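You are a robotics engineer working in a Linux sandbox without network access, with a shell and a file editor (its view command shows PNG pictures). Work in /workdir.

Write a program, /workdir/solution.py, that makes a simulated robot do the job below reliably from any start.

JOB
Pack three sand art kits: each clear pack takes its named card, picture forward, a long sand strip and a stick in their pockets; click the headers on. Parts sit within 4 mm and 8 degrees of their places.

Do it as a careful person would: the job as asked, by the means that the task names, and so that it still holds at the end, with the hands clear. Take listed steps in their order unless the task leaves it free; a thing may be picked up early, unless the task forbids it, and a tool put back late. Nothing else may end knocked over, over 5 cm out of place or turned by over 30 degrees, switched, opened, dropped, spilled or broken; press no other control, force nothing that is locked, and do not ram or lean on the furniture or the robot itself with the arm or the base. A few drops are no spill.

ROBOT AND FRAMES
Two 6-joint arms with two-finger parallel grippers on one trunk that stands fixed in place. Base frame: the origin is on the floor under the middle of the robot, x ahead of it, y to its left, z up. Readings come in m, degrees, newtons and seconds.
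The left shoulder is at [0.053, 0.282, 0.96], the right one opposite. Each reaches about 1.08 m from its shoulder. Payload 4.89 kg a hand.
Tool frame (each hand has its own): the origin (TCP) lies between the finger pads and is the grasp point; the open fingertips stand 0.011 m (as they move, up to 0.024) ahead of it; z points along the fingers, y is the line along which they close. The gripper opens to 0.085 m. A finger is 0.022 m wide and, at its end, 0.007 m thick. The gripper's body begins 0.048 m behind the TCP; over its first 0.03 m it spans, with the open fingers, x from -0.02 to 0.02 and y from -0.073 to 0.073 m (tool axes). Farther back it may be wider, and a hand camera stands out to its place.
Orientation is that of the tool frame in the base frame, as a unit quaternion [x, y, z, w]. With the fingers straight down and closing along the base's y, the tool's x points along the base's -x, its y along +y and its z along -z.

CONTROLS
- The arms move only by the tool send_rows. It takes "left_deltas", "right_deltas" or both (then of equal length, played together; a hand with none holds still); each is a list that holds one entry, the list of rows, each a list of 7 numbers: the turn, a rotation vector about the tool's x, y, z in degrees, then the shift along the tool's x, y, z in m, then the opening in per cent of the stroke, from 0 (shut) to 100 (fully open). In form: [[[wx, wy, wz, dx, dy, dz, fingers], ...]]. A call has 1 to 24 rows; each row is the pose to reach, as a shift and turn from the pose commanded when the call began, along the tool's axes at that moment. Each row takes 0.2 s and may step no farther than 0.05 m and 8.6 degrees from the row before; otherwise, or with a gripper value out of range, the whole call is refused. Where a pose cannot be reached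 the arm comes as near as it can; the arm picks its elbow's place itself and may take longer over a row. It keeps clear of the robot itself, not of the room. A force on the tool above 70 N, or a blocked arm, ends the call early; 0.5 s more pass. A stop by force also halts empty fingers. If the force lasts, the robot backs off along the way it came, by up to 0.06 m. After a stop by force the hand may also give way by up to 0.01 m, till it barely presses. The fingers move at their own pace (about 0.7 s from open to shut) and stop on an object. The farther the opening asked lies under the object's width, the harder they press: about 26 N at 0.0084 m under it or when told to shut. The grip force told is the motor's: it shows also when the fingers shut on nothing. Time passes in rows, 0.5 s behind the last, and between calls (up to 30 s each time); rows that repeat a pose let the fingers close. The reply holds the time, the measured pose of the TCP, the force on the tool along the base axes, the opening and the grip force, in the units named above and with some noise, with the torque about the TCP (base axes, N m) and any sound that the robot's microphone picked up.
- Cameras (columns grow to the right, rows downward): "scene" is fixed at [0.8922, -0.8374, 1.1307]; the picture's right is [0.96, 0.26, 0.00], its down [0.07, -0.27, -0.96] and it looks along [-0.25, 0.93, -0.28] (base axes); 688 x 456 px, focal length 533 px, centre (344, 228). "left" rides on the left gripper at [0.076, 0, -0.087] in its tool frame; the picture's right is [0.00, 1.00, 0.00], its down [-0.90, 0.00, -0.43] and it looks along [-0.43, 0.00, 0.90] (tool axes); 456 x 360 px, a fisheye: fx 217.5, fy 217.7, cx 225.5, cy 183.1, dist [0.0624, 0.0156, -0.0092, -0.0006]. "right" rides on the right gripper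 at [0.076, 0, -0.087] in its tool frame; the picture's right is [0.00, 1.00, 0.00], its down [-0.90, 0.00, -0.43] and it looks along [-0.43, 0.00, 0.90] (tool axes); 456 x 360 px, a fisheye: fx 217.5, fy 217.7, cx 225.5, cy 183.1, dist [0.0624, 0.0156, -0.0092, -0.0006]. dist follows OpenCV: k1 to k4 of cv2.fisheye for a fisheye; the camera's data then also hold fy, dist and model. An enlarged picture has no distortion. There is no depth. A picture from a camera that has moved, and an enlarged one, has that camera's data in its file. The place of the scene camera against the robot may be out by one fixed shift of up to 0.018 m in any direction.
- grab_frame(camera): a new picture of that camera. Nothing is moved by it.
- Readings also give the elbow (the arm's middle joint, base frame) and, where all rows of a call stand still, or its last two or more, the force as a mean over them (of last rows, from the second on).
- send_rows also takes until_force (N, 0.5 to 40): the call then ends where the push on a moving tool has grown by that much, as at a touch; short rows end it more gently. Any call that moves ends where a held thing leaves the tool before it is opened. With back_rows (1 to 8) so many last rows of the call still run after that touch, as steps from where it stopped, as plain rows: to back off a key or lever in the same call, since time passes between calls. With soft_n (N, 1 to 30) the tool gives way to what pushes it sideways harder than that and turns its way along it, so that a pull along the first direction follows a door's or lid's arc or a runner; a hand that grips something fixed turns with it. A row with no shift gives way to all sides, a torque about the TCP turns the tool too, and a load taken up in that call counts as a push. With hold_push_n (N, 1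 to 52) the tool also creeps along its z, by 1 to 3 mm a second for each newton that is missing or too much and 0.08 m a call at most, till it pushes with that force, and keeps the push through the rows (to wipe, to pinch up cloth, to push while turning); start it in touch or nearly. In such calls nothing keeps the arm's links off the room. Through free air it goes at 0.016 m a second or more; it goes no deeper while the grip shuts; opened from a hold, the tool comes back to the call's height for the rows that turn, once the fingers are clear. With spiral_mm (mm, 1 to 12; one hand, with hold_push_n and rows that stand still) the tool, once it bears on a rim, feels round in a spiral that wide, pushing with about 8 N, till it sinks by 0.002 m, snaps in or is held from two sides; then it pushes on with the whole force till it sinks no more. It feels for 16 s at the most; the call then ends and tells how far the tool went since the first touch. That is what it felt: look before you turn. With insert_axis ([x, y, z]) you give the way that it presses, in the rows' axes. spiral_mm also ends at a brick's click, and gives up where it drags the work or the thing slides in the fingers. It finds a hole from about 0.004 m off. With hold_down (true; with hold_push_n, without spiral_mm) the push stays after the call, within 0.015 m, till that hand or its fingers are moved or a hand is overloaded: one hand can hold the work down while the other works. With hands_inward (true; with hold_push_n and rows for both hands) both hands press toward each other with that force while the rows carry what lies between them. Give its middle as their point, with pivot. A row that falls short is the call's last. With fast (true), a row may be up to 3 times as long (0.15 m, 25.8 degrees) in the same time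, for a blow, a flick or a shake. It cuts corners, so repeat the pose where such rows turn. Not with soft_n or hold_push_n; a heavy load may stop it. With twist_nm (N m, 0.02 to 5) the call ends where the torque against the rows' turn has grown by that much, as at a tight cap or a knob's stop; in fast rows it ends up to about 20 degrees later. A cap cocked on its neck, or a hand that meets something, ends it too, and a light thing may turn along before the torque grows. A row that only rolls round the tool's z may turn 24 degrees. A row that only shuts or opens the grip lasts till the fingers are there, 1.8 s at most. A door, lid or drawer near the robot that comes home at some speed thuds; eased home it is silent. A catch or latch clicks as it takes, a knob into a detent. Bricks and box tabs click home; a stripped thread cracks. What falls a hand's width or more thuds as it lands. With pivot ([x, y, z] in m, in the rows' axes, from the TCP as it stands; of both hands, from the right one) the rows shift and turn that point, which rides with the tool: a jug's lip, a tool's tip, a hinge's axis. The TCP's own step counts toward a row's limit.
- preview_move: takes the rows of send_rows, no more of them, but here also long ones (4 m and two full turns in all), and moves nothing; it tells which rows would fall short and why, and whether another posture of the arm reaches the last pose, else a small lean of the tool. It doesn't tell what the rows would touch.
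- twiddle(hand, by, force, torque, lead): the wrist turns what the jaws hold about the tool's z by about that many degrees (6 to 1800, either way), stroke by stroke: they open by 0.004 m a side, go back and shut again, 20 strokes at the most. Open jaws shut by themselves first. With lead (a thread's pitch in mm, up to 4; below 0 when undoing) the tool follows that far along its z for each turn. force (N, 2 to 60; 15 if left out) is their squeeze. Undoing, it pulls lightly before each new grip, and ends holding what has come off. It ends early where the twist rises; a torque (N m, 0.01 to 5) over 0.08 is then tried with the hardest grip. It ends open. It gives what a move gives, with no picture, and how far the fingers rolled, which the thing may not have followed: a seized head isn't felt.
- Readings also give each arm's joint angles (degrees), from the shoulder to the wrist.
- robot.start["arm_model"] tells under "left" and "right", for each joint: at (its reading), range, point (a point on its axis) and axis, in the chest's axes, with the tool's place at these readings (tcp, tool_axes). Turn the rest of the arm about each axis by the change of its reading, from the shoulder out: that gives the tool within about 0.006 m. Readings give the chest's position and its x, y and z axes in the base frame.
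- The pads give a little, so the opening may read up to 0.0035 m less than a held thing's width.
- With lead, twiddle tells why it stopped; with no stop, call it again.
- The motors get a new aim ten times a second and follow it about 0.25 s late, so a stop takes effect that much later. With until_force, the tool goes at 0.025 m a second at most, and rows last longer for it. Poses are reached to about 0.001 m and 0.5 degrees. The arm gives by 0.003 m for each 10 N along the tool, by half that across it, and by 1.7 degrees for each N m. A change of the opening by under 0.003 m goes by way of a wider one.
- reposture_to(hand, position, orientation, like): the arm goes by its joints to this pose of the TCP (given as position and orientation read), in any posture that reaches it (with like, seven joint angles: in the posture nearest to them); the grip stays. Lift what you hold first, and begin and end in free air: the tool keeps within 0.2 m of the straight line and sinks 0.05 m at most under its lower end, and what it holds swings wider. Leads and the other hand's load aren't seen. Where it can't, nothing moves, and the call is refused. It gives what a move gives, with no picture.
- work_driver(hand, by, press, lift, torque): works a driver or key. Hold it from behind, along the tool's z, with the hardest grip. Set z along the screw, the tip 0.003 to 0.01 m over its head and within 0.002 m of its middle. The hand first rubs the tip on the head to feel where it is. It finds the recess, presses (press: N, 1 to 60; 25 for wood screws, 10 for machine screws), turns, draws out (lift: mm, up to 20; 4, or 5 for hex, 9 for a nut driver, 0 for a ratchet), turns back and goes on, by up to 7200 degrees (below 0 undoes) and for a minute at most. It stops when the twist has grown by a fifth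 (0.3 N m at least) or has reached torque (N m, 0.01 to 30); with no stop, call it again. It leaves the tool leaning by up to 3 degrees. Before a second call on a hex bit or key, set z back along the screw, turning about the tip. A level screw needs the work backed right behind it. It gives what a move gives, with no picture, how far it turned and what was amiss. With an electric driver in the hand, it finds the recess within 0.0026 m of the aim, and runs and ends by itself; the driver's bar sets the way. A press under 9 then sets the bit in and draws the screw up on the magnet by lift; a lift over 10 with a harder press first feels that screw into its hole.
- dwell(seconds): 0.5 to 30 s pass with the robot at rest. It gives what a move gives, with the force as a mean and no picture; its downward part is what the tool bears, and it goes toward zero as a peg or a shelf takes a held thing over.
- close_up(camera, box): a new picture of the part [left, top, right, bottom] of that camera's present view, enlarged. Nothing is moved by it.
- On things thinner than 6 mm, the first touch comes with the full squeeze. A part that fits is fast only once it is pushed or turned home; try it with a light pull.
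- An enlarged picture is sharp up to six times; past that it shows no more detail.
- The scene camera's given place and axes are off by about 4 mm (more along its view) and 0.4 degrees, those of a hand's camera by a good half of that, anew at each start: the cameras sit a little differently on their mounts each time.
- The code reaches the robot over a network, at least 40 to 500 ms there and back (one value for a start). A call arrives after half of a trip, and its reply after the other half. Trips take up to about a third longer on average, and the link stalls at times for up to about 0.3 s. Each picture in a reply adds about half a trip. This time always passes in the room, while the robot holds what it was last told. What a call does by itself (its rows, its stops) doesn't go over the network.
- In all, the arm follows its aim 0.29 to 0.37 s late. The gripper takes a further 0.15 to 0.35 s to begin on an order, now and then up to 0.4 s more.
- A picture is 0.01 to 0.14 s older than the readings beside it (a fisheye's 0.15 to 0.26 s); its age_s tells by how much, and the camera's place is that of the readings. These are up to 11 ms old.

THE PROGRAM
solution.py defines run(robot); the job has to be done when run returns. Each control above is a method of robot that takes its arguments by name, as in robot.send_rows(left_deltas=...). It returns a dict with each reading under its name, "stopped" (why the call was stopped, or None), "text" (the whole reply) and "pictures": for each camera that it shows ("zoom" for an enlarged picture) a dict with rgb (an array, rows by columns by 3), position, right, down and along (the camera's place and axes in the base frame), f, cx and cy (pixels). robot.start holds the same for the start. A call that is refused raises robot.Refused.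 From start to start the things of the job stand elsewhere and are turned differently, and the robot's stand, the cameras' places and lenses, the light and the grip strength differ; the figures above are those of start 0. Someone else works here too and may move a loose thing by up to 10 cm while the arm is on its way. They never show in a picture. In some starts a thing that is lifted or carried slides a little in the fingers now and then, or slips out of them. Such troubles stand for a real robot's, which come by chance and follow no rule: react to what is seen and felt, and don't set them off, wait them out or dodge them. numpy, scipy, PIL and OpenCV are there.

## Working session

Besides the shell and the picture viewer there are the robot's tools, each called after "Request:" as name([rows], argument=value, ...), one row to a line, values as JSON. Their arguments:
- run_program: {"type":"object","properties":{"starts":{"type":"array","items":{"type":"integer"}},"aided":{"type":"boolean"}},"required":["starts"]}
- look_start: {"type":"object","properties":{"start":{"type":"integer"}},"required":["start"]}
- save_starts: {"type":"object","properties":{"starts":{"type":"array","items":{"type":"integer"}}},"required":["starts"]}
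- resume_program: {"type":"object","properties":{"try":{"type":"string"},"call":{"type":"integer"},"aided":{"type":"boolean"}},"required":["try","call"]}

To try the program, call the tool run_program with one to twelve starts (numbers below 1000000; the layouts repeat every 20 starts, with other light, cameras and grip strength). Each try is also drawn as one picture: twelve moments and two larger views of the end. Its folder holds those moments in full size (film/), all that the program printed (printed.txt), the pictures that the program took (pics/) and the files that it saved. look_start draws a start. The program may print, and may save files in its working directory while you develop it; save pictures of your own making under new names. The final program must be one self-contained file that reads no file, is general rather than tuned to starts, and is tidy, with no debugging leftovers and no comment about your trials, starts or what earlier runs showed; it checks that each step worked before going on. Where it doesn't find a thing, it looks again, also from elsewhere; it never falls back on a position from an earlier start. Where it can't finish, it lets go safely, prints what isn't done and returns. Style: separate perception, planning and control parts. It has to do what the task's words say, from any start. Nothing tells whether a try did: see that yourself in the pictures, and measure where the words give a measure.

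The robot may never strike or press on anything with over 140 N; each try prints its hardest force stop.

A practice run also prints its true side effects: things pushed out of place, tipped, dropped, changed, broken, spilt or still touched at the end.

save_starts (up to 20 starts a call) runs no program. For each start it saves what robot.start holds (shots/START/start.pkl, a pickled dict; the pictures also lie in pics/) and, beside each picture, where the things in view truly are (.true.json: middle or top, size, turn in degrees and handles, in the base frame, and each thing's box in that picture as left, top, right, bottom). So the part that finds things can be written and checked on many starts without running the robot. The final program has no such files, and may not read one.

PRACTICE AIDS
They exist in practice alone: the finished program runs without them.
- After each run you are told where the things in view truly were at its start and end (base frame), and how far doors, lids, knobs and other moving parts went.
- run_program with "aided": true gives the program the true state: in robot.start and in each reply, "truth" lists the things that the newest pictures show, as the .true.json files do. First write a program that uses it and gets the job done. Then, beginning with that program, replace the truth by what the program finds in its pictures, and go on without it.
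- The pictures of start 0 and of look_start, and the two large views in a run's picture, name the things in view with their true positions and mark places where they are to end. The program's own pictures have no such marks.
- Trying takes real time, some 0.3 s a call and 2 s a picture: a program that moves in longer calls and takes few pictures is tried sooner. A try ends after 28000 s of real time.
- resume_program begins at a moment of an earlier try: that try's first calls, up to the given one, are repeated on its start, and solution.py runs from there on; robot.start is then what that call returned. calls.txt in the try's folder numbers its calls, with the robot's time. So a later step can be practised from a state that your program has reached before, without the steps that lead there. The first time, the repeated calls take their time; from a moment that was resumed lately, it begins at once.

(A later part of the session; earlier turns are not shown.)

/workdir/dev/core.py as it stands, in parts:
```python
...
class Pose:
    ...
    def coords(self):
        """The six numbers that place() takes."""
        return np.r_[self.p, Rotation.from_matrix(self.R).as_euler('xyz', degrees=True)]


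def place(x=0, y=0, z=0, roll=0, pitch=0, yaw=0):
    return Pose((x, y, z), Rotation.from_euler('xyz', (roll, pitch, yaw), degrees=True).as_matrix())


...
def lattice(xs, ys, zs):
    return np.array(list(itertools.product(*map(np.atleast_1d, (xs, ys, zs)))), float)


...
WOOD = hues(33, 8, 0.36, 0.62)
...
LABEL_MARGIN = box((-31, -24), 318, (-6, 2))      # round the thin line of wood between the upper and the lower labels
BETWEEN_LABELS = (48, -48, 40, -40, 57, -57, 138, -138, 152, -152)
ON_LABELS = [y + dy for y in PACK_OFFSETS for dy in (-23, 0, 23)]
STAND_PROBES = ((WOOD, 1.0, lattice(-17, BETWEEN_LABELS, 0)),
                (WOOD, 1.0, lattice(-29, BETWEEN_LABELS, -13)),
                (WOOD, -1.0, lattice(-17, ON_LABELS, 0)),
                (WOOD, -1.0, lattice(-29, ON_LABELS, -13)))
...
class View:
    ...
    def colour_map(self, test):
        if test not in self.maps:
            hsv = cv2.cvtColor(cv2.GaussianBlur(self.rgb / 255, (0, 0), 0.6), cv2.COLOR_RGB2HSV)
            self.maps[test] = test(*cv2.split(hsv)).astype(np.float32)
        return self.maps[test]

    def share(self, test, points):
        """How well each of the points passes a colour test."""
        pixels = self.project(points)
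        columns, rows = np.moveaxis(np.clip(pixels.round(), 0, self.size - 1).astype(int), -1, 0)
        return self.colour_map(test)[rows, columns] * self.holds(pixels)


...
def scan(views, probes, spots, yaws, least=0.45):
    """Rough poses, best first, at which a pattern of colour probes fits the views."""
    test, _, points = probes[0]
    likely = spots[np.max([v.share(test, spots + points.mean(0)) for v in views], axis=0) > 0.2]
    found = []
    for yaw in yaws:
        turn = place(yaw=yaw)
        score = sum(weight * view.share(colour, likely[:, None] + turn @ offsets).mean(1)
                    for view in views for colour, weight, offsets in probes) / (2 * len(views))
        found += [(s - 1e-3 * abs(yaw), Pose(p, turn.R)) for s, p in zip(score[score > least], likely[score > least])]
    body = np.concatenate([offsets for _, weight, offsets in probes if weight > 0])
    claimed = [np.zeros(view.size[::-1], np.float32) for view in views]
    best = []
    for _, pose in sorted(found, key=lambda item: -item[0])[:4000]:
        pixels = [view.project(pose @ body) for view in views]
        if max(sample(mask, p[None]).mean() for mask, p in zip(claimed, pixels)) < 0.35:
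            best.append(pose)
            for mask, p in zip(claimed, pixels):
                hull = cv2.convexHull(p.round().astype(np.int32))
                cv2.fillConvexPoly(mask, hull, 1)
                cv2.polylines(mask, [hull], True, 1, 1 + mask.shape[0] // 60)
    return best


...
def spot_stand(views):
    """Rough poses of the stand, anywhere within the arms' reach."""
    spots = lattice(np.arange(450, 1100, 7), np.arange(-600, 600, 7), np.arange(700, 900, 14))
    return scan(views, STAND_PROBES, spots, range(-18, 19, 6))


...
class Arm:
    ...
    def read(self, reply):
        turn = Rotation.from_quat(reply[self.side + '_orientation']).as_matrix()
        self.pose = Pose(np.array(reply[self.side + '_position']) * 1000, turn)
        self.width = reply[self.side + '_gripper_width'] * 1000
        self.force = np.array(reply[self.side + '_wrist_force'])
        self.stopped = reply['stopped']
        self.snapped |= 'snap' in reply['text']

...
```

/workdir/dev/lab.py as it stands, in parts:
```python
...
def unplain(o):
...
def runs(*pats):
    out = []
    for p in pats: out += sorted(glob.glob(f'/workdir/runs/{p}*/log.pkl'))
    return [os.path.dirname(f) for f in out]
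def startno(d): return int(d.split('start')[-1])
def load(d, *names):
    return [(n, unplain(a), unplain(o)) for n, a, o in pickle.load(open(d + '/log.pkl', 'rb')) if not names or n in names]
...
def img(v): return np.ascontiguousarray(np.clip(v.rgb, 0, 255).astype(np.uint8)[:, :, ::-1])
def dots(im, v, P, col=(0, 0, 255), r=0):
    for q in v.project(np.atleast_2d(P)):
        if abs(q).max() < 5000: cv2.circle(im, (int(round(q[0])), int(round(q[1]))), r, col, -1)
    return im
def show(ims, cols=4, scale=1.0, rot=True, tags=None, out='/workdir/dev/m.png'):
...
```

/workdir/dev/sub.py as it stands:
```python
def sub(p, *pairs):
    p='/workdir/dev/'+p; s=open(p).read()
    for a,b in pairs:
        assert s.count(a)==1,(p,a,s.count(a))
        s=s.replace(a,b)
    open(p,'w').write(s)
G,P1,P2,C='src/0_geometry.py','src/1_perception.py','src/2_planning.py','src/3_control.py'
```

```bash
cd /workdir/dev; sed -n 400,460p src/1_perception.py; cat src/2_planning.py
```

```text
        rise = np.correlate(shares, np.repeat((-1, 1), 32)) / 32
        seen = seen @ place(z=heights[32 + np.argmax(rise)] - 0.9) if rise.max() > 0.3 else None
    return seen


def best_line(view, test, pose, line, direction):
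    """The greatest share of a colour along a line of points that may be a little off in one direction."""
    shifts = np.arange(-3.5, 3.6, 0.25)[:, None, None] * direction
    return view.share(test, pose @ (line + shifts)).mean(1).max()


def is_in_place(front, above, kind, seat):
    """Whether a part shows at its place in a pack."""
    if kind is CARD:
        return best_line(above, PALE_LIME, seat, lattice(0, range(-30, 31, 3), kind.height), (1, 0, 0)) > 0.6
    if kind is STRIP:
        return np.mean([front.share(test, seat @ points).mean() for test, weight, points in kind.probes if weight > 0]) > 0.5
    if kind is STICK:
        return best_line(front, PALE_BAMBOO, seat, lattice(0, 0, range(45, 80, 3)), (0, 1, 0)) > 0.6
    seen, support = fit([front], kind.boxes, seat, (0, 4, 6, 6, 0, 0), kind.colour)
    return support > 0.4 and near(seen, seat, 2.5, 1.5)


def sticks_out(front, kind, seat):
    """Whether the top of a part shows over the rim."""
    over_rim = lattice(0, 0, np.arange(1.5, 4, 0.5) - kind.pocket[2] + 10 * (kind is HEADER))
    return best_line(front, PURPLE if kind is STRIP else kind.colour, seat, over_rim, (0, 1, 0)) > 0.5


# ======================================================================================
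# Planning
# ======================================================================================


def heading(tool):
    """How far a hand is turned about the vertical from DOWN."""
    _, _, z, w = Rotation.from_matrix(tool.R @ DOWN.R.T).as_quat(canonical=True)
    return np.degrees(2 * np.arctan2(z, w))


def glide(start, goal, shift, turn, about=0, bow=np.zeros(3)):
    """Even steps from start to goal. The heading turns by the angle nearest to about; bow bends the line."""
    a = heading(start)
    b = a + about + (heading(goal) - a - about + 180) % 360 - 180
    swing = place(yaw=-a).R @ start.R
    change = turn_of(swing.T @ place(yaw=-b).R @ goal.R)
    length = np.linalg.norm(goal.p - start.p) + np.pi * np.linalg.norm(bow)
    count = max(length / shift, (abs(b - a) + np.linalg.norm(change)) / turn, 1)
    return [Pose(start.p + t * (goal.p - start.p) + np.sin(np.pi * t) * bow,
                 place(yaw=a + t * (b - a)).R @ swing @ Rotation.from_rotvec(t * change, degrees=True).as_matrix())
            for t in np.linspace(0, 1, int(np.ceil(count)) + 1)[1:]]


def viewpoint(target, distance, elevation, azimuth):
    """The hand pose whose camera looks at the target from that far, that high and along that heading."""
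    frame = Pose(target, place(pitch=elevation, yaw=azimuth).R)
    return frame @ Pose((-distance, 0, 0), [[0, 0, 1], [1, 0, 0], [0, 1, 0]]) @ MOUNT.inv()


def overviews(sign):
    """Hand poses for a wide look over the counter, the usual one first."""
    return [viewpoint((x, sign * y, 760), *how, sign * azimuth) for x, y, how, azimuth in (
        (950, 230, (630, 44), 0), (860, 100, (440, 68), -45), (860, 420, (480, 60), 10), (800, -80, (440, 66), -50))]


def parking(sign):
    return viewpoint((830, 400 * sign, 760), 540, 52, 0)


def shoulder(sign):
    return np.array((60, 420 * sign, 960))


def posture(tool, sign):
    """For a hand pose: the roll of the wrist, and the two joints that link the forearm to the hand."""
    wrist = tool.back(242).p
    x, y, _ = wrist - shoulder(sign)
    bearing = np.degrees(np.arctan2(y, x) + sign * np.arcsin(127 / np.hypot(x, y)))
    ahead, aside, _ = place(yaw=bearing).R.T
    link = unit(np.cross(tool.R[:, 2], aside))
    link *= np.sign(link @ ahead)
    joint = wrist - 100 * link
    return np.degrees(np.arctan2(-link @ tool.R[:, 1], -link @ tool.R[:, 0])), joint, joint + 127 * sign * aside


def stretch(tool, sign):
    return np.linalg.norm(posture(tool, sign)[2] - shoulder(sign))


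def within_reach(tool, sign):
    """Whether an arm can hold its hand there with some stretch and some wrist roll to spare."""
    roll, _, forearm_end = posture(tool, sign)
    return np.linalg.norm(forearm_end - shoulder(sign)) < 800 and abs(roll) < 170


def homeward(tool, sign):
    return unit((shoulder(sign) - tool.p) * (1, 1, 0))


def route(start, goal, sign, shift, turn):
    """A glide that does not wind up the wrist, and bends towards the shoulder where it would overstretch the arm."""
    about = posture(goal, sign)[0] - posture(start, sign)[0]
    limit = max(805, stretch(start, sign), stretch(goal, sign)) + 4
    ways = [glide(start, goal, shift, turn, about, bow * homeward(goal, sign)) for bow in (0, 40, 80, 130)]
    return next((way for way in ways if all(stretch(tool, sign) < limit for tool in way)), ways[0])


# The nearly shut hand as balls in its own frame (x, y, z, radius): fingers, knuckles, wrist plate, wrist and camera.
HAND = np.array([(x, s * y, z, r) for s in (1, -1) for x, y, z, r in (
    (7, 9.5, 20, 4), (-7, 9.5, 20, 4), *((x, 11.5, z, 7) for x in (4, -4) for z in (13, 5, -3, -11)),
    (0, 20, -29, 14), (0, 33, -42, 18), (0, 42, -62, 21), (0, 14, -64, 21),
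    (-42, 9, -89, 9), (-33, 28, -89, 9), (-14, 41, -89, 9), (14, 41, -89, 9), (33, 28, -89, 9),
    (0, 0, -120, 52), (0, 0, -160, 52), (0, 0, -205, 52), (0, 0, -245, 62), (50, 0, -108, 24), (78, 8, -96, 22))])
FINGERTIP = lattice((-11, 11), (-7, 7), FINGER_REACH - np.array((0, 6, 14, 24)))        # the edges of the shut fingers


def clearance(balls, obstacles):
    """The least gap between balls (x, y, z, radius) and obstacles (pose, box)."""
    gaps = []
    for pose, corners in obstacles:
        local = pose.inv() @ balls[:, :3]
        gaps.append(np.min(np.linalg.norm(local - np.clip(local, *corners), axis=1) - balls[:, 3]))
    return min(gaps, default=np.inf)


def hand_balls(tools, opening=11):
    x, y, z, radius = HAND.T
    moving = ramp(z, -75, -20)
    centres = np.c_[x, y + np.sign(y) * moving * (opening - 11) / 2, z - moving * (FINGER_REACH - finger_reach(opening))]
    return np.concatenate([np.c_[tool @ centres, radius] for tool in tools])


def arm_balls(tool, sign):
    return np.array([(*joint, 65) for joint in posture(tool, sign)[1:]])


def gap_between(balls, others):
    return np.min(np.linalg.norm(balls[:, None, :3] - others[:, :3], axis=-1) - balls[:, 3:] - others[:, 3])


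def lies_within(points, pose, corners, margin):
    """Whether all the points are inside a box, give or take the margin."""
    return all(clearance(np.r_[point, 0][None], [(pose, corners)]) < margin for point in points)


def search_spots(stand, origin):
    """Places on the counter whose surroundings together cover the work area, the nearest to the origin first."""
    spots = stand @ lattice((-60, 100, 250), np.arange(-600, 500, 150), -STAND_HEIGHT)
    return sorted(spots, key=lambda spot: np.linalg.norm((spot - origin)[:2] * (1.5, 1)))


def vantage_points(target, sign, blockers, turn):
    """Three hand poses, far apart, with the clearest look down at the target; every other turn gives lower ones."""
    def view_of(tool):
        eye, ring = (tool @ MOUNT).p, target + lattice((-15, 0, 15), (-15, 0, 15), 6)
        return np.sum(~np.any([pierces(pose.inv() @ eye, pose.inv() @ ring, corners, 1) for pose, corners in blockers], axis=0))

    def spread(tool):
        return min(np.linalg.norm((tool @ MOUNT).p - (other @ MOUNT).p) for other in chosen) - 0.5 * abs(heading(tool))

    elevations, widest = (((80, 62, 48), 120), ((58, 45, 34), 60))[turn % 2]
    tools = [viewpoint(target, 340, elevation, azimuth)
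             for elevation in elevations for azimuth in sorted(range(-widest, widest + 1, 20), key=abs)]
    tools = [tool for tool in tools if within_reach(tool, sign) and clearance(hand_balls([tool], STROKE), blockers) > 12]
    tools.sort(key=view_of, reverse=True)
    tools = [tool for tool in tools if view_of(tool) >= view_of(tools[:3][-1])]
    chosen = tools[:1]
    while len(chosen) < min(3, len(tools)):
        chosen.append(max(tools, key=spread))
    return sorted(chosen, key=heading)


def pocket_pose(pack, kind, index, height, across=0.0, along=0.0):
    """The pose of a part that stands in line with its pocket, its foot that high over the rim."""
    return pack @ place(kind.pocket[0] + across, kind.pocket[1] + PACK_OFFSETS[index] + along, height)


def waiting_pose(pack, kind, index):
    """Where a part is held to be measured: over the rim's front, so that the back boards show behind it."""
    return pocket_pose(pack, kind, index, 25, -13 - kind.pocket[0])


def way_in_front(level, kind, index, pick, sign, height):
    """Hand poses that carry a part along the front of the packs, clear of their mouths.

    level is the pack's frame without its lean. A tall part leans towards the packs, so that it
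    would topple away from the counter's edge if it were lost.
    """
    def leaning(tool):
        foot = Pose((tool @ pick.hold.inv()).p, level.R)
        tools = (foot @ place(pitch=lean) @ foot.inv() @ tool for lean in ((12, 8, 4) if kind is not HEADER else ()))
        return next((leaned for leaned in tools if within_reach(leaned, sign)), tool)

    lane = [level @ Pose((LANE, y, height)) @ pick.hold for y in (sign * LANE_END, PACK_OFFSETS[index] + kind.pocket[1])]
    return [pick.way[0], *map(leaning, (pick.way[1], *lane))]


def front_viewpoint(pack, index, distance=225, elevation=0):
    return viewpoint(pack @ (0, PACK_OFFSETS[index], -7), distance, elevation, pack.coords()[5])


def pushing_pose(pack, kind, index, tool):
    """Where a shut hand, turned as it is, has its lower fingertip corner on the top of a part that is home."""
    top = pocket_pose(pack, kind, index, max(kind.pocket[2] + kind.height, 0)).p
    corners = lattice((-11, 11), 0, FINGER_REACH) @ tool.R.T
    return Pose(top - corners[np.argmin(corners[:, 2])], tool.R)


def with_lean(pack, stand):
    """The pack's pose with the lean that goes with the place of its rim."""
    coords = (stand.inv() @ pack).coords()
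    rocked = np.degrees((coords[0] - PACK_IN_STAND.p[0]) / PACK_ROCK_RADIUS)
    coords[4] = np.clip(PACK_IN_STAND.coords()[4] + rocked, -2, 2)
    return stand @ place(*coords)


@dataclass
class Pick:
    hold: Pose          # the hand in the part's frame
    grasp: Pose
    hover: Pose
    way: tuple          # hand poses up to the height at which the part is carried
    width: float        # of the part between the pads
    opening: float      # of the fingers before they shut
    cost: float = 0

    def moved(self, change):
        return replace(self, grasp=change @ self.grasp, hover=change @ self.hover, way=tuple(change @ tool for tool in self.way))


def top_hold(kind, sign, tilt, offset, bite):
    """The hand in the frame of a part that it holds by the top, tilted towards its own arm."""
    return place(0, offset, kind.height - bite, roll=-sign * tilt) @ place(yaw=-90 * sign) @ DOWN.back(FINGER_REACH)


def grasp_choices(kind):
    """Ways to take a part, the plainest first: cost, flip, tilt in the pads' plane, offset, bite, lean, retreat."""
    ranges = (0,) if kind is CARD else (0, 180), range(0, 51, 5), (0,), (kind.bite,), (0,), (0, 50)
    if kind is HEADER:
        ranges = (0, 180), range(-25, 46, 5), (0, 14, -14, 26, -26, 33, -33), (kind.bite, 13), (0, 15, -15), (0, 50, 100)
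    return sorted((abs(tilt - 5) + 1.5 * abs(offset) + 2 * (kind.bite - bite) + 4 * abs(lean) + 0.2 * retreat,
                   flip, tilt, offset, bite, lean, retreat)
                  for flip, tilt, offset, bite, lean, retreat in itertools.product(*ranges))


def plan_pick(kind, part, sign, goals, carry_height, obstacles):
    """The simplest grasp that takes a part from where it waits and can hold it at the goals; None if none."""
    opening = 13 if kind is HEADER else kind.thickness + 22
    if abs(part.coords()[4]) < 6:
        part = part @ place(z=10, pitch=-part.coords()[4]) @ place(z=-10)     # upright in its slot
    for cost, flip, tilt, offset, bite, lean, retreat in grasp_choices(kind):
        hold, tips = top_hold(kind, sign, tilt, offset, bite), place(0, offset, kind.height - bite)
        grasp = part @ place(yaw=flip) @ tips @ place(pitch=lean) @ tips.inv() @ hold
        if clearance(hand_balls([grasp], opening), obstacles) < 2:
            continue
        hover, lift = (Pose(grasp.p + height * part.R[:, 2], grasp.R) for height in (bite + 20, 50))
        top = Pose(grasp.p + retreat * homeward(grasp, sign), grasp.R).raised(carry_height - part.p[2])
        if not all(within_reach(tool, sign) for tool in (grasp, lift, top, *(goal @ hold for goal in goals))):
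            continue
        tools = glide(grasp, lift, 13, 5) + glide(lift, top, 25, 5)
        feet = [(*foot, 10) for tool in tools[3:] for foot in tool @ hold.inv() @ lattice(0, (-36, 0, 36), 12) if kind is HEADER]
        if clearance(np.array([*hand_balls(tools), *feet]), obstacles) > 2:
            return Pick(hold, grasp, hover, (lift, top), kind.thickness, opening, cost)
    return None


def pinch_choices(kind, part):
    """Places to pinch a fallen part that leave its top free: cost, fingertips in the part's frame, width, opening."""
    if kind is HEADER:
        return [(0, place(yaw=side) @ place(-2, y, 5, pitch=90) @ place(yaw=90), 10, 22) for side in (0, 180) for y in (32, -32)]
    if kind is CARD:    # by its long edges; where one lies higher, the hand stays nearly level and reaches down to the other
        slant = np.degrees(np.arctan(part.R[2, 1] / (part.R[2, 0] or 1e-9)))
        slant = np.sign(slant) * (abs(slant) - 3.5) * (6 < abs(slant) < 36)
        low_edge = place(y=-38.5 * np.sign(part.R[2, 1] or 1), yaw=slant)
        middle = low_edge @ place(y=-low_edge.p[1] * np.cos(np.radians(slant)))
        return [(4 * rank + abs(slant), middle @ place(z=z, yaw=side) @ place(pitch=90), 77 * np.cos(np.radians(slant)), STROKE)
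                for rank, z in enumerate((59, 45, 73, 30, 88, 17, 101)) for side in (0, 180)]
    heights, across = {STRIP: ((22, 12, 32), ((0, 23, 35), (180, 23, 35), (90, 6, 20), (270, 6, 20))),
                       STICK: ((35, 48, 22, 10), ((0, 3, 12), (180, 3, 12)))}[kind]
    return [(4 * rank, place(z=z, yaw=side) @ place(pitch=90), width, opening)
            for rank, z in enumerate(heights) for side, width, opening in across]


def plan_pinches(kind, part, sign, carry_height, obstacles):
    """Every way in which a hand can pinch a fallen part."""
    poses = [part] + [part @ place(z=kind.height, roll=180)] * (kind is STICK)
    best_tilt = 20 if kind is STICK else 0      # the fingertips' corners reach lower round a stick than their flat ends
    for pose, (cost, tips, width, opening), tilt, flip in itertools.product(
            poses, pinch_choices(kind, part), range(-50, 51, 10) if kind is CARD else range(-40, 41, 10), (0, 180)):
        hold = (tips @ place(pitch=tilt) @ place(yaw=flip)).back(finger_reach(opening))
        grasp = pose @ hold
        slope = np.degrees(np.arccos(np.clip(-grasp.R[2, 2], -1, 1)))
        hover = grasp.back(30)
        top = Pose((*hover.p[:2], carry_height), hover.R)
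        if slope > 75 or width > STROKE / 2 and abs(grasp.R[2, 1]) > 0.1:     # one finger would miss a card's lower edge
            continue
        if not all(within_reach(tool, sign) for tool in (grasp, hover, top)):
            continue
        if (clearance(np.r_[hand_balls([grasp.back(5 + 0.2 * abs(tilt))], opening), arm_balls(grasp, sign)], obstacles) > 0
                and clearance(hand_balls(glide(hover, top, 25, 5), opening), obstacles) > 0):
            cost += abs(abs(tilt) - best_tilt) + 0.3 * slope + 0.03 * abs(heading(grasp))
            yield Pick(hold, grasp, hover, (hover, top), width, opening, cost)


def ground(points, obstacles):
    """The height of the highest thing under any of the points."""
    def under(pose, corners):
        local = (pose.inv() @ points)[:, :2]
        return np.any(np.all((local > corners[0, :2] - 1) & (local < corners[1, :2] + 1), axis=1))
    return max((pose @ corners[1])[2] for pose, corners in obstacles if under(pose, corners))


def laid_down(kind, part, floors):
    """The pose of a part once it has come to rest just where it is."""
    flat = place(*part @ kind.middle, pitch=kind.rest, yaw=np.degrees(np.arctan2(-part.R[0, 1], part.R[1, 1]))) @ Pose(-kind.middle)
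    return flat.raised(ground(flat @ kind.middle[None], floors) - (flat @ kind.points(2))[:, 2].min())


def touching_down(tool, obstacles):
    """A shut hand, lowered until its fingertips rest on what is under them."""
    tips = tool @ lattice((-11, 0, 11), (-7, 7), FINGER_REACH)
    return tool.raised(ground(tips, obstacles) - tips[:, 2].min())


def pushing_starts(kind, part, lane, turns, obstacles):
    """Poses of a shut hand just behind a part on a lane, or on a stick, which rolls; each with the point that it pushes."""
    body = lane.inv() @ part @ kind.points(15)
    for ahead, turn in itertools.product((-3, 9, 19) if kind is STICK else (-3,), turns):
        tip = FINGERTIP @ turn.R.T @ lane.R
        tip -= tip[tip[:, 2] < tip[:, 2].min() + 1].mean(0)
        met = body[np.abs(body[:, 1]) < np.abs(tip[tip[:, 2] < 2, 1]).max() - 2]
        if len(met) and (ahead < 0 or turn.R[2, 2] < -0.99):
            point = met[np.argmin(met[:, 0] + 0.1 * np.abs(met[:, 1]))]
            lead = tip[tip[:, 2] < np.ptp(met[:, 2]) + 1, 0].max()
            tool = touching_down(Pose(lane @ (tip[0] + (point[0] + ahead - lead, 0, 0)) - turn @ FINGERTIP[0], turn.R), obstacles)
            if (tool @ FINGERTIP)[:, 2].min() < (lane @ point)[2] + 2:
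                yield tool, lane @ point


def shoved(kind, part, point, shift):
    """A lying part after one of its points was moved a little: it slides and turns in the easiest way."""
    middle, radius = part @ kind.middle, 0.3 * kind.height
    lever = np.cross((0, 0, 1), point - middle) / radius
    slide = (shift - lever * (lever @ shift) / (1 + lever @ lever)) * (1, 1, 0)
    return Pose(middle + slide) @ place(yaw=np.degrees(lever @ slide / radius)) @ Pose(-middle) @ part


def way_out(points, walls):
    """Of the points that are inside a wall, the deepest and the shortest level shift that frees it."""
    ways = [(points[0], np.zeros(3))]
    for pose, corners in walls:
        local = pose.inv() @ points
        for point in local[np.all((corners[0] < local) & (local < corners[1]), axis=1)]:
            shifts = ((face - point) * axis for face in corners for axis in np.eye(3)[:2])
            ways.append((pose @ point, pose.R @ min(shifts, key=np.linalg.norm)))
    return max(ways, key=lambda way: np.linalg.norm(way[1]))


def pushed(kind, part, point, step, walls):
    """Poses of a lying part whose point is pushed on step by step, until it jams or turns off the fingertips."""
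    start, touched, body = part, part.inv() @ point, kind.points(5)
    while near(start, part, np.inf, 50):
        point = point + step
        for _ in range(6):
            part = shoved(kind, part, part @ touched, point - part @ touched)
            caught, shift = way_out(part @ body, walls)
            if np.linalg.norm(shift) < 1:
                break
            part = shoved(kind, part, caught, shift)
        else:
            return
        yield part


def plan_slide(kind, part, sign, stand, carry_height, obstacles, leeway):
    """How a hand best pushes a part to where it is easier to pinch: merit, touch and shift; None if no way."""
    middle = part @ kind.middle
    floors = [(pose, corners) for pose, corners in obstacles if corners is COUNTER or corners is BOARD]
    things = [(pose, corners) for pose, corners in obstacles if corners is not COUNTER and corners is not BOARD]
    walls = [(pose, corners + [[2], [-2]]) for pose, corners in things if np.ptp(corners, axis=0).min() > 6]
    ledge = min(LEDGE + 18 * (kind is CARD), (stand.inv() @ middle)[0] - 1)
    turns = [Pose(R=stand.R) @ place(yaw=yaw) @ place(0, 0, 0, *lean * np.array(axis)) @ DOWN for lean in (0, 5, 12, 22, 32, 44)
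             for axis in ((1, 0), (-1, 0), (0, 1), (0, -1))[:4 if lean else 1] for yaw in (0, 180, 90, -90, 45, -45, 135, -135)]
    turns = [turn for turn in turns if within_reach(Pose(middle, turn.R).back(FINGER_REACH), sign)]
    merits = {}

    def is_free(tool):
        return (clearance(hand_balls([tool.raised(3)], 0), things) > leeway
                and within_reach(tool, sign) and clearance(arm_balls(tool, sign), things) > 0)

    def merit(pose):
        cell = tuple(np.r_[pose @ kind.middle, 50 * pose.R[:2, 2]] // 12)
        if cell not in merits:
            pinches = itertools.islice(plan_pinches(kind, pose, sign, carry_height, obstacles), 16)
            room = clearance(np.c_[pose @ kind.core, (0, 0)], things)
            merits[cell] = len(list(pinches)) + 0.1 * min(room, 60)
        return merits[cell]

    def strokes(lane):
        starts = ((tool, point) for tool, point in pushing_starts(kind, part, lane, turns, obstacles)
                  if is_free(tool) and all(is_free(tool.back(30).raised(height)) for height in range(0, 201, 40)))
        for start, point in itertools.islice(starts, 1):
            centred, step = abs((lane.inv() @ middle)[1]) < 5, lane.R @ (5, 0, 0)
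            for count, moved in zip(range(1, 21), pushed(kind, part, middle if centred else point, step, walls)):
                tool = touching_down(Pose(count * step) @ start, obstacles)
                if (stand.inv() @ moved @ kind.middle)[0] < ledge or tool.p[2] > start.p[2] + 1 or not is_free(tool):
                    break
                if count % 3 == 0:
                    doubt = 0.15 * count + 4 * (1 + start.R[2, 2]) + 2 * (not centred)
                    yield merit(laid_down(kind, moved, floors)) - doubt, start, (count + 0.6) * step

    plans = []
    for aside in (0, 12, -12, 24, -24, 36, -36):
        for azimuth in stand.coords()[5] + np.arange(0, 360, 30):
            plans += strokes(place(*middle, yaw=azimuth) @ place(y=aside))
        if any(worth > 14 for worth, _, _ in plans):
            break
    if not plans:
        return None
    worth, tool, shift = max(plans, key=lambda plan: plan[0])
    hover = tool.back(30)
    return worth, Pick(Pose(), tool, hover, (hover, Pose((*hover.p[:2], carry_height), hover.R)), 0, 0), shift


def showing_poses(spot, sign, azimuth):
    """A hand that holds a card up at the spot, and the other hand looking at the card's far side."""
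    return place(*spot, pitch=-70, yaw=-sign * azimuth) @ DOWN, viewpoint(spot, 270, 12, 90 * sign)


def plan_handover(kind, spot, pinch, sign, goals):
    """The pose in which one hand offers a pinched part, and how the other hand takes it by its top; None if none."""
    opening = kind.thickness + (18 if kind is HEADER else 34)
    offsets = (14, -14) if kind is HEADER else (0,)
    facing = place(yaw=-np.degrees(np.arctan2(pinch.hold.R[1, 2], pinch.hold.R[0, 2]))) @ Pose(-kind.middle)
    for tilt, lean, azimuth, flip, offset in itertools.product(
            range(5, 41, 5), (20, 0, 35), (90, 70, 50, 110, 130), (0,) if kind is CARD else (0, 180), offsets):
        hold = top_hold(kind, -sign, tilt, offset, kind.bite)
        part = place(*spot, pitch=-lean) @ place(pitch=45, yaw=-sign * azimuth) @ facing
        offer, grasp = part @ pinch.hold, part @ place(yaw=flip) @ hold
        way = (grasp.back(130), goals[0].raised(50) @ hold)
        if (within_reach(offer, sign) and max(offer.R[2, 2], grasp.R[2, 2]) < -0.3
                and all(within_reach(tool, -sign) for tool in (grasp, *way, *(goal @ hold for goal in goals)))
                and gap_between(hand_balls([offer], pinch.opening), hand_balls([grasp], opening)) > 5):
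            return offer, Pick(hold, grasp, grasp.back(45), way, kind.thickness, opening)
    return None
```

```bash
cd /workdir/dev; python - <<'E'
exec(open('lab.py').read())
d='/workdir/runs/037_start446'
L=load(d,'spot_stand','measure_stand')
ss=[(a,o) for n,a,o in L if n=='spot_stand']
ms=[(a,o) for n,a,o in L if n=='measure_stand']
ims=[img(v) for v in ss[0][0][0]]
true=place(709,115,787)
for im,v in zip(ims,ss[0][0][0]):
    for t,w,p in STAND_PROBES: dots(im,v,true@p,(0,255,0) if w>0 else (0,0,255))
    print(v.balance if hasattr(v,'balance') else (v.rgb.reshape(-1,3).sum(0)/v.picture['rgb'].reshape(-1,3).astype(float).sum(0)))
ims+=[(v.colour_map(WOOD)*255).astype(np.uint8) for v in ss[0][0][0]]
show(ims,cols=2,scale=1.3)
for a,o in ss:
    vs=a[0]
    print([[round(float(v.share(t,true@p).mean()),2) for t,w,p in STAND_PROBES] for v in vs])
d='/workdir/runs/036_start446'
for n,a,o in load(d,'spot_stand'):
    vs=a[0]; print([x.coords() for x in o])
    print([[round(float(v.share(t,true@p).mean()),2) for t,w,p in STAND_PROBES] for v in vs],[(v.rgb.reshape(-1,3).sum(0)/v.picture['rgb'].reshape(-1,3).astype(float).sum(0)) for v in vs])
E
```

```text
[1.02 1.   1.04]
[1.02 1.   1.01]
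[[1.0, 1.0, 0.0, 0.0], [0.96, 0.84, 0.0, 0.28]]
[[0.0, 0.0, 0.0, 0.0], [0.2, 0.2, 0.0, 0.02]]
[[1.0, 0.85, 0.0, 0.07], [0.5, 0.35, 0.0, 0.2]]
[[1.0, 0.9, 0.0, 0.0], [0.93, 0.8, 0.0, 0.01]]
[array([709., 114., 798.,   0.,   0.,   0.])]
[[1.0, 1.0, 0.0, 0.0], [0.91, 0.81, 0.01, 0.31]] [array([1.02, 1.  , 1.04]), array([1.02, 1.  , 1.01])]
```

View /workdir/dev/m.png

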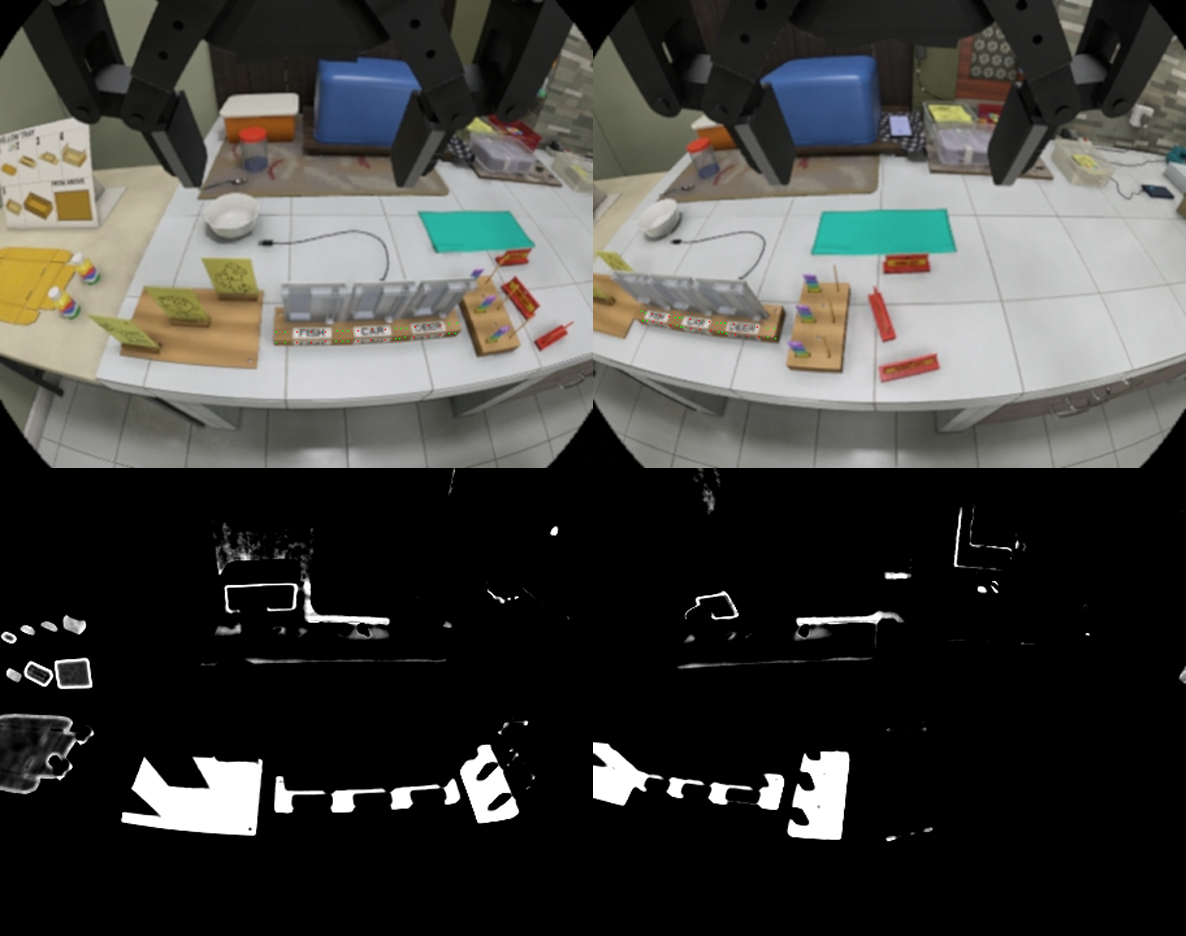

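```bash
cd /workdir/dev; python - <<'E'
exec(open('sub.py').read())
sub(G,("""STAND_PROBES = ((WOOD, 1.0, lattice(-17, BETWEEN_LABELS, 0)),
                (WOOD, 1.0, lattice(-29, BETWEEN_LABELS, -13)),""","""STAND_PROBES = ((WOOD, 0.2, lattice(-17, (48, 40, 57), 0)),
                (WOOD, 0.8, lattice(-17, BETWEEN_LABELS, 0)),
                (WOOD, 1.0, lattice(-29, BETWEEN_LABELS, -13)),"""),
("BETWEEN_LABELS = (48, -48, 40, -40, 57, -57, 138, -138, 152, -152)","BETWEEN_LABELS = [side * y for side in (1, -1) for y in (40, 48, 57, 138, 152)]"))
sub(P1,('''    """Rough poses, best first, at which a pattern of colour probes fits the views."""''','''    """Rough poses, best first, at which a pattern of colour probes fits the views.

    Only those spots are tried at which the middle of the first probe has its colour.
    """'''))
E
cat > ts.py <<'E'
exec(open('lab.py').read())
XY={0:(756,115),1:(706,115),2:(706,15),3:(656,-35),4:(806,15),5:(806,-85),6:(706,115),7:(806,65),8:(756,15),9:(656,-35),10:(706,65),11:(706,15),12:(756,-35),13:(756,-85),14:(756,15),15:(806,-35),16:(856,15),17:(706,115),18:(806,65),19:(706,65)}
import time
def score(vs,pose): return sum(w*v.share(t,pose@p).mean() for v in vs for t,w,p in STAND_PROBES)/(2*len(vs))
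for d in runs(*sys.argv[1:]):
    raw=[(a,o) for n,a,o in pickle.load(open(d+'/log.pkl','rb')) if n=='spot_stand']
    for a,o in raw:
        vs=unplain(a)[0]; x,y=XY[startno(d)%20]; t=time.time(); r=spot_stand(vs); t=time.time()-t
        old=unplain(o)
        print(d[-12:], 'old',old and np.round(old[0].coords()[[0,1,2,5]]-(x+3,y,787,0)).astype(int).tolist(),'new',[(np.round(q.coords()[[0,1,2,5]]-(x+3,y,787,0)).astype(int).tolist(),round(float(score(vs,q)),2)) for q in r[:2]], 'next', r and round(float(max(score(vs,r[0]@place(y=s)) for s in(-97,97))),2), round(t,1))
E
timeout 550 python ts.py 037 034 029 
```

```text
037_start443 old [8, -5, -3, 0] new [([1, 2, -3, 0], 0.95), ([15, -194, 11, 6], 0.53)] next 0.7 3.2
037_start446 old [7, -92, 11, 6] new [([-7, -1, 11, 0], 0.93)] next 0.66 2.7
037_start446 old [] new [] next [] 2.4
037_start446 old [] new [([0, -1, 11, 0], 0.66)] next 0.46 2.1
037_start446 old [0, -197, 11, 0] new [([0, -1, -3, 0], 0.91), ([14, -190, 25, 6], 0.47)] next 0.72 1.5
/034_start58 old [5, -98, 11, 6] new [([-2, 0, -3, 0], 0.99), ([19, -189, 11, 12], 0.52)] next 0.81 2.2
/034_start58 old [12, -98, 11, 6] new [([5, 0, 11, 0], 0.65)] next 0.59 2.0
/034_start58 old [5, 0, 11, 0] new [([-2, 0, -3, 0], 0.77)] next 0.63 1.8
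/034_start59 old [7, 0, 11, 0] new [([0, 0, -3, 0], 0.98), ([14, 98, 11, 0], 0.47)] next 0.74 2.2
/034_start60 old [-1, -1, 11, 0] new [([-1, -1, -3, 0], 0.97)] next 0.74 2.6
/034_start61 old [7, -8, -3, 0] new [([7, -1, -3, 0], 0.95)] next 0.76 2.4
/034_start62 old [7, -6, 11, 0] new [([7, -6, -3, 0], 0.96)] next 0.74 2.7
/034_start63 old [8, 2, -3, 0] new [([1, 2, -3, 0], 0.94), ([15, -194, 11, 6], 0.51)] next 0.72 3.0
/034_start64 old [12, 1, -3, 0] new [([5, 1, -3, 0], 0.99), ([19, 99, 11, 0], 0.46)] next 0.76 2.4
/034_start65 old [12, -4, -3, 0] new [([5, -4, -3, 0], 1.0), ([19, -200, 11, 6], 0.49)] next 0.74 3.1
/034_start66 old [0, -1, 11, 0] new [([0, -1, -3, 0], 0.99)] next 0.75 2.0
/034_start67 old [-2, 0, 11, 0] new [([-2, 0, -3, 0], 0.95), ([12, 98, 11, 0], 0.47)] next 0.73 2.0
/034_start68 old [13, 1, -3, 6] new [([6, 1, -3, 0], 0.96), ([13, 197, 25, -6], 0.45)] next 0.74 2.4
/034_start69 old [8, -5, -3, 0] new [([1, 2, -3, 0], 0.97), ([15, -194, 11, 6], 0.52)] next 0.73 2.7
/029_start46 old [0, -1, 11, 0] new [([0, 6, -3, 0], 0.9)] next 0.76 2.3
/029_start47 old [-2, 0, 11, 0] new [([-2, 0, -3, 0], 0.99), ([12, -196, 11, 6], 0.49)] next 0.8 2.2
/029_start48 old [6, 1, 11, 0] new [([6, 1, -3, 0], 0.95), ([20, -195, 11, 6], 0.48)] next 0.79 2.4
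/029_start49 old [8, 2, -3, 0] new [([1, 2, -3, 0], 0.93), ([15, -194, 11, 6], 0.46)] next 0.73 3.5
/029_start50 old [0, 0, 11, 0] new [([0, 0, -3, 0], 0.92)] next 0.7 3.0
/029_start51 old [7, 1, 11, 6] new [([0, 1, -3, 0], 0.87), ([14, 99, 11, 0], 0.5)] next 0.67 3.7
/029_start52 old [-1, -5, 11, 0] new [([-1, 2, -3, 0], 0.97), ([13, 100, 11, 0], 0.48)] next 0.74 2.4
/029_start53 old [6, -4, 11, 0] new [([-1, -4, -3, 0], 0.99), ([13, 206, 25, -6], 0.47)] next 0.8 3.0
/029_start54 old [13, 1, -3, 0] new [([6, 1, -3, 0], 0.93), ([20, 197, 11, -6], 0.46)] next 0.75 2.4
/029_start55 old [-2, -5, 11, 0] new [([-2, -5, 11, 0], 0.84), ([19, -194, 25, 12], 0.47)] next 0.64 3.6
/029_start56 old [-3, -6, 11, 0] new [([-10, -6, 11, 0], 0.82), ([11, 92, 11, 0], 0.47)] next 0.58 2.5
/029_start57 old [7, -1, 11, 0] new [([0, -1, -3, 0], 0.98), ([14, -190, 11, 6], 0.47)] next 0.75 2.0
```

```bash
cd /workdir/dev; python - <<'E'
exec(open('lab.py').read())
import collections
C=collections.Counter(); N=collections.Counter(); W=collections.defaultdict(list)
for d in runs('029','034'):
    for n,a,o in pickle.load(open(d+'/log.pkl','rb')):
        k=[x['name'] for x in a if isinstance(x,dict) and x.get('_')=='Kind']
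        key=(n,*k); N[key]+=1
        if o is None or o is False or (isinstance(o,list) and not o) or (isinstance(o,np.bool_) and not o): C[key]+=1; W[key].append(startno(d))
for k in sorted(N): print(k,N[k],C[k],W[k])
E
cd /workdir; for d in runs/029* runs/034*; do echo $d $(grep -c survey $d/said.txt) $(grep -c 'lined' $d/said.txt) short:$(grep -c 'short' $d/said.txt) $(grep -c 'FETCH FAILED' $d/said.txt) NS:$(grep -c 'NOT SURE' $d/said.txt) PH:$(grep -c 'PUSHED HOME' $d/said.txt) $(tail -1 $d/said.txt | cut -c1-5); done
```

```text
('camera_mount',) 60 0 []
('is_in_place', 'card') 72 0 []
('is_in_place', 'header') 74 2 [51, 55]
('is_in_place', 'stick') 72 0 []
('is_in_place', 'strip') 72 0 []
('measure_across', 'card') 72 0 []
('measure_across', 'header') 74 0 []
('measure_across', 'stick') 72 0 []
('measure_across', 'strip') 72 0 []
('measure_along', 'card') 155 0 []
('measure_along', 'header') 157 0 []
('measure_along', 'stick') 154 0 []
('measure_along', 'strip') 151 0 []
('measure_fallen', 'stick') 1 0 []
('measure_fallen', 'strip') 22 0 []
('measure_header',) 199 3 [61, 65, 66]
('measure_pack',) 290 0 []
('measure_parts', 'card') 24 0 []
('measure_parts', 'stick') 28 2 [55, 55]
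('measure_parts', 'strip') 26 1 [46]
('measure_rim',) 617 0 []
('measure_stand',) 60 12 [58, 58, 58, 58, 58, 58, 58, 58, 58, 58, 58, 58]
('name_prints',) 72 0 []
('spot_fallen', 'stick') 2 0 []
('spot_fallen', 'strip') 44 0 []
('spot_parts', 'card') 48 0 []
('spot_parts', 'header') 50 0 []
('spot_parts', 'stick') 29 0 []
('spot_parts', 'strip') 59 6 [46, 46, 46, 46, 46, 46]
('spot_stand',) 26 0 []
runs/029_start46 33 12 short:2 0 NS:0 PH:0 2625
runs/029_start47 4 12 short:0 0 NS:0 PH:0 637
runs/029_start48 4 12 short:0 0 NS:0 PH:0 669
runs/029_start49 4 12 short:0 0 NS:0 PH:0 568
runs/029_start50 4 12 short:0 0 NS:0 PH:0 725
runs/029_start51 6 13 short:2 0 NS:1 PH:0 709
runs/029_start52 4 12 short:0 0 NS:0 PH:0 707
runs/029_start53 4 12 short:0 0 NS:0 PH:0 593
runs/029_start54 4 12 short:0 0 NS:0 PH:0 779
runs/029_start55 8 12 short:4 0 NS:1 PH:0 842
runs/029_start56 4 12 short:0 0 NS:0 PH:0 677
runs/029_start57 4 12 short:0 0 NS:0 PH:0 587
runs/034_start58 4 12 short:1 0 NS:0 PH:0 731
runs/034_start59 4 12 short:0 0 NS:0 PH:0 691
runs/034_start60 4 12 short:0 0 NS:0 PH:0 595
runs/034_start61 6 12 short:1 1 NS:0 PH:0 752
runs/034_start62 4 12 short:0 0 NS:0 PH:0 580
runs/034_start63 4 12 short:0 0 NS:0 PH:0 638
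runs/034_start64 4 13 short:1 0 NS:0 PH:0 707
runs/034_start65 5 12 short:0 1 NS:0 PH:0 631
runs/034_start66 5 12 short:0 1 NS:0 PH:0 595
runs/034_start67 4 12 short:0 0 NS:0 PH:0 620
runs/034_start68 4 12 short:0 0 NS:0 PH:0 657
runs/034_start69 4 12 short:0 0 NS:0 PH:0 696
```

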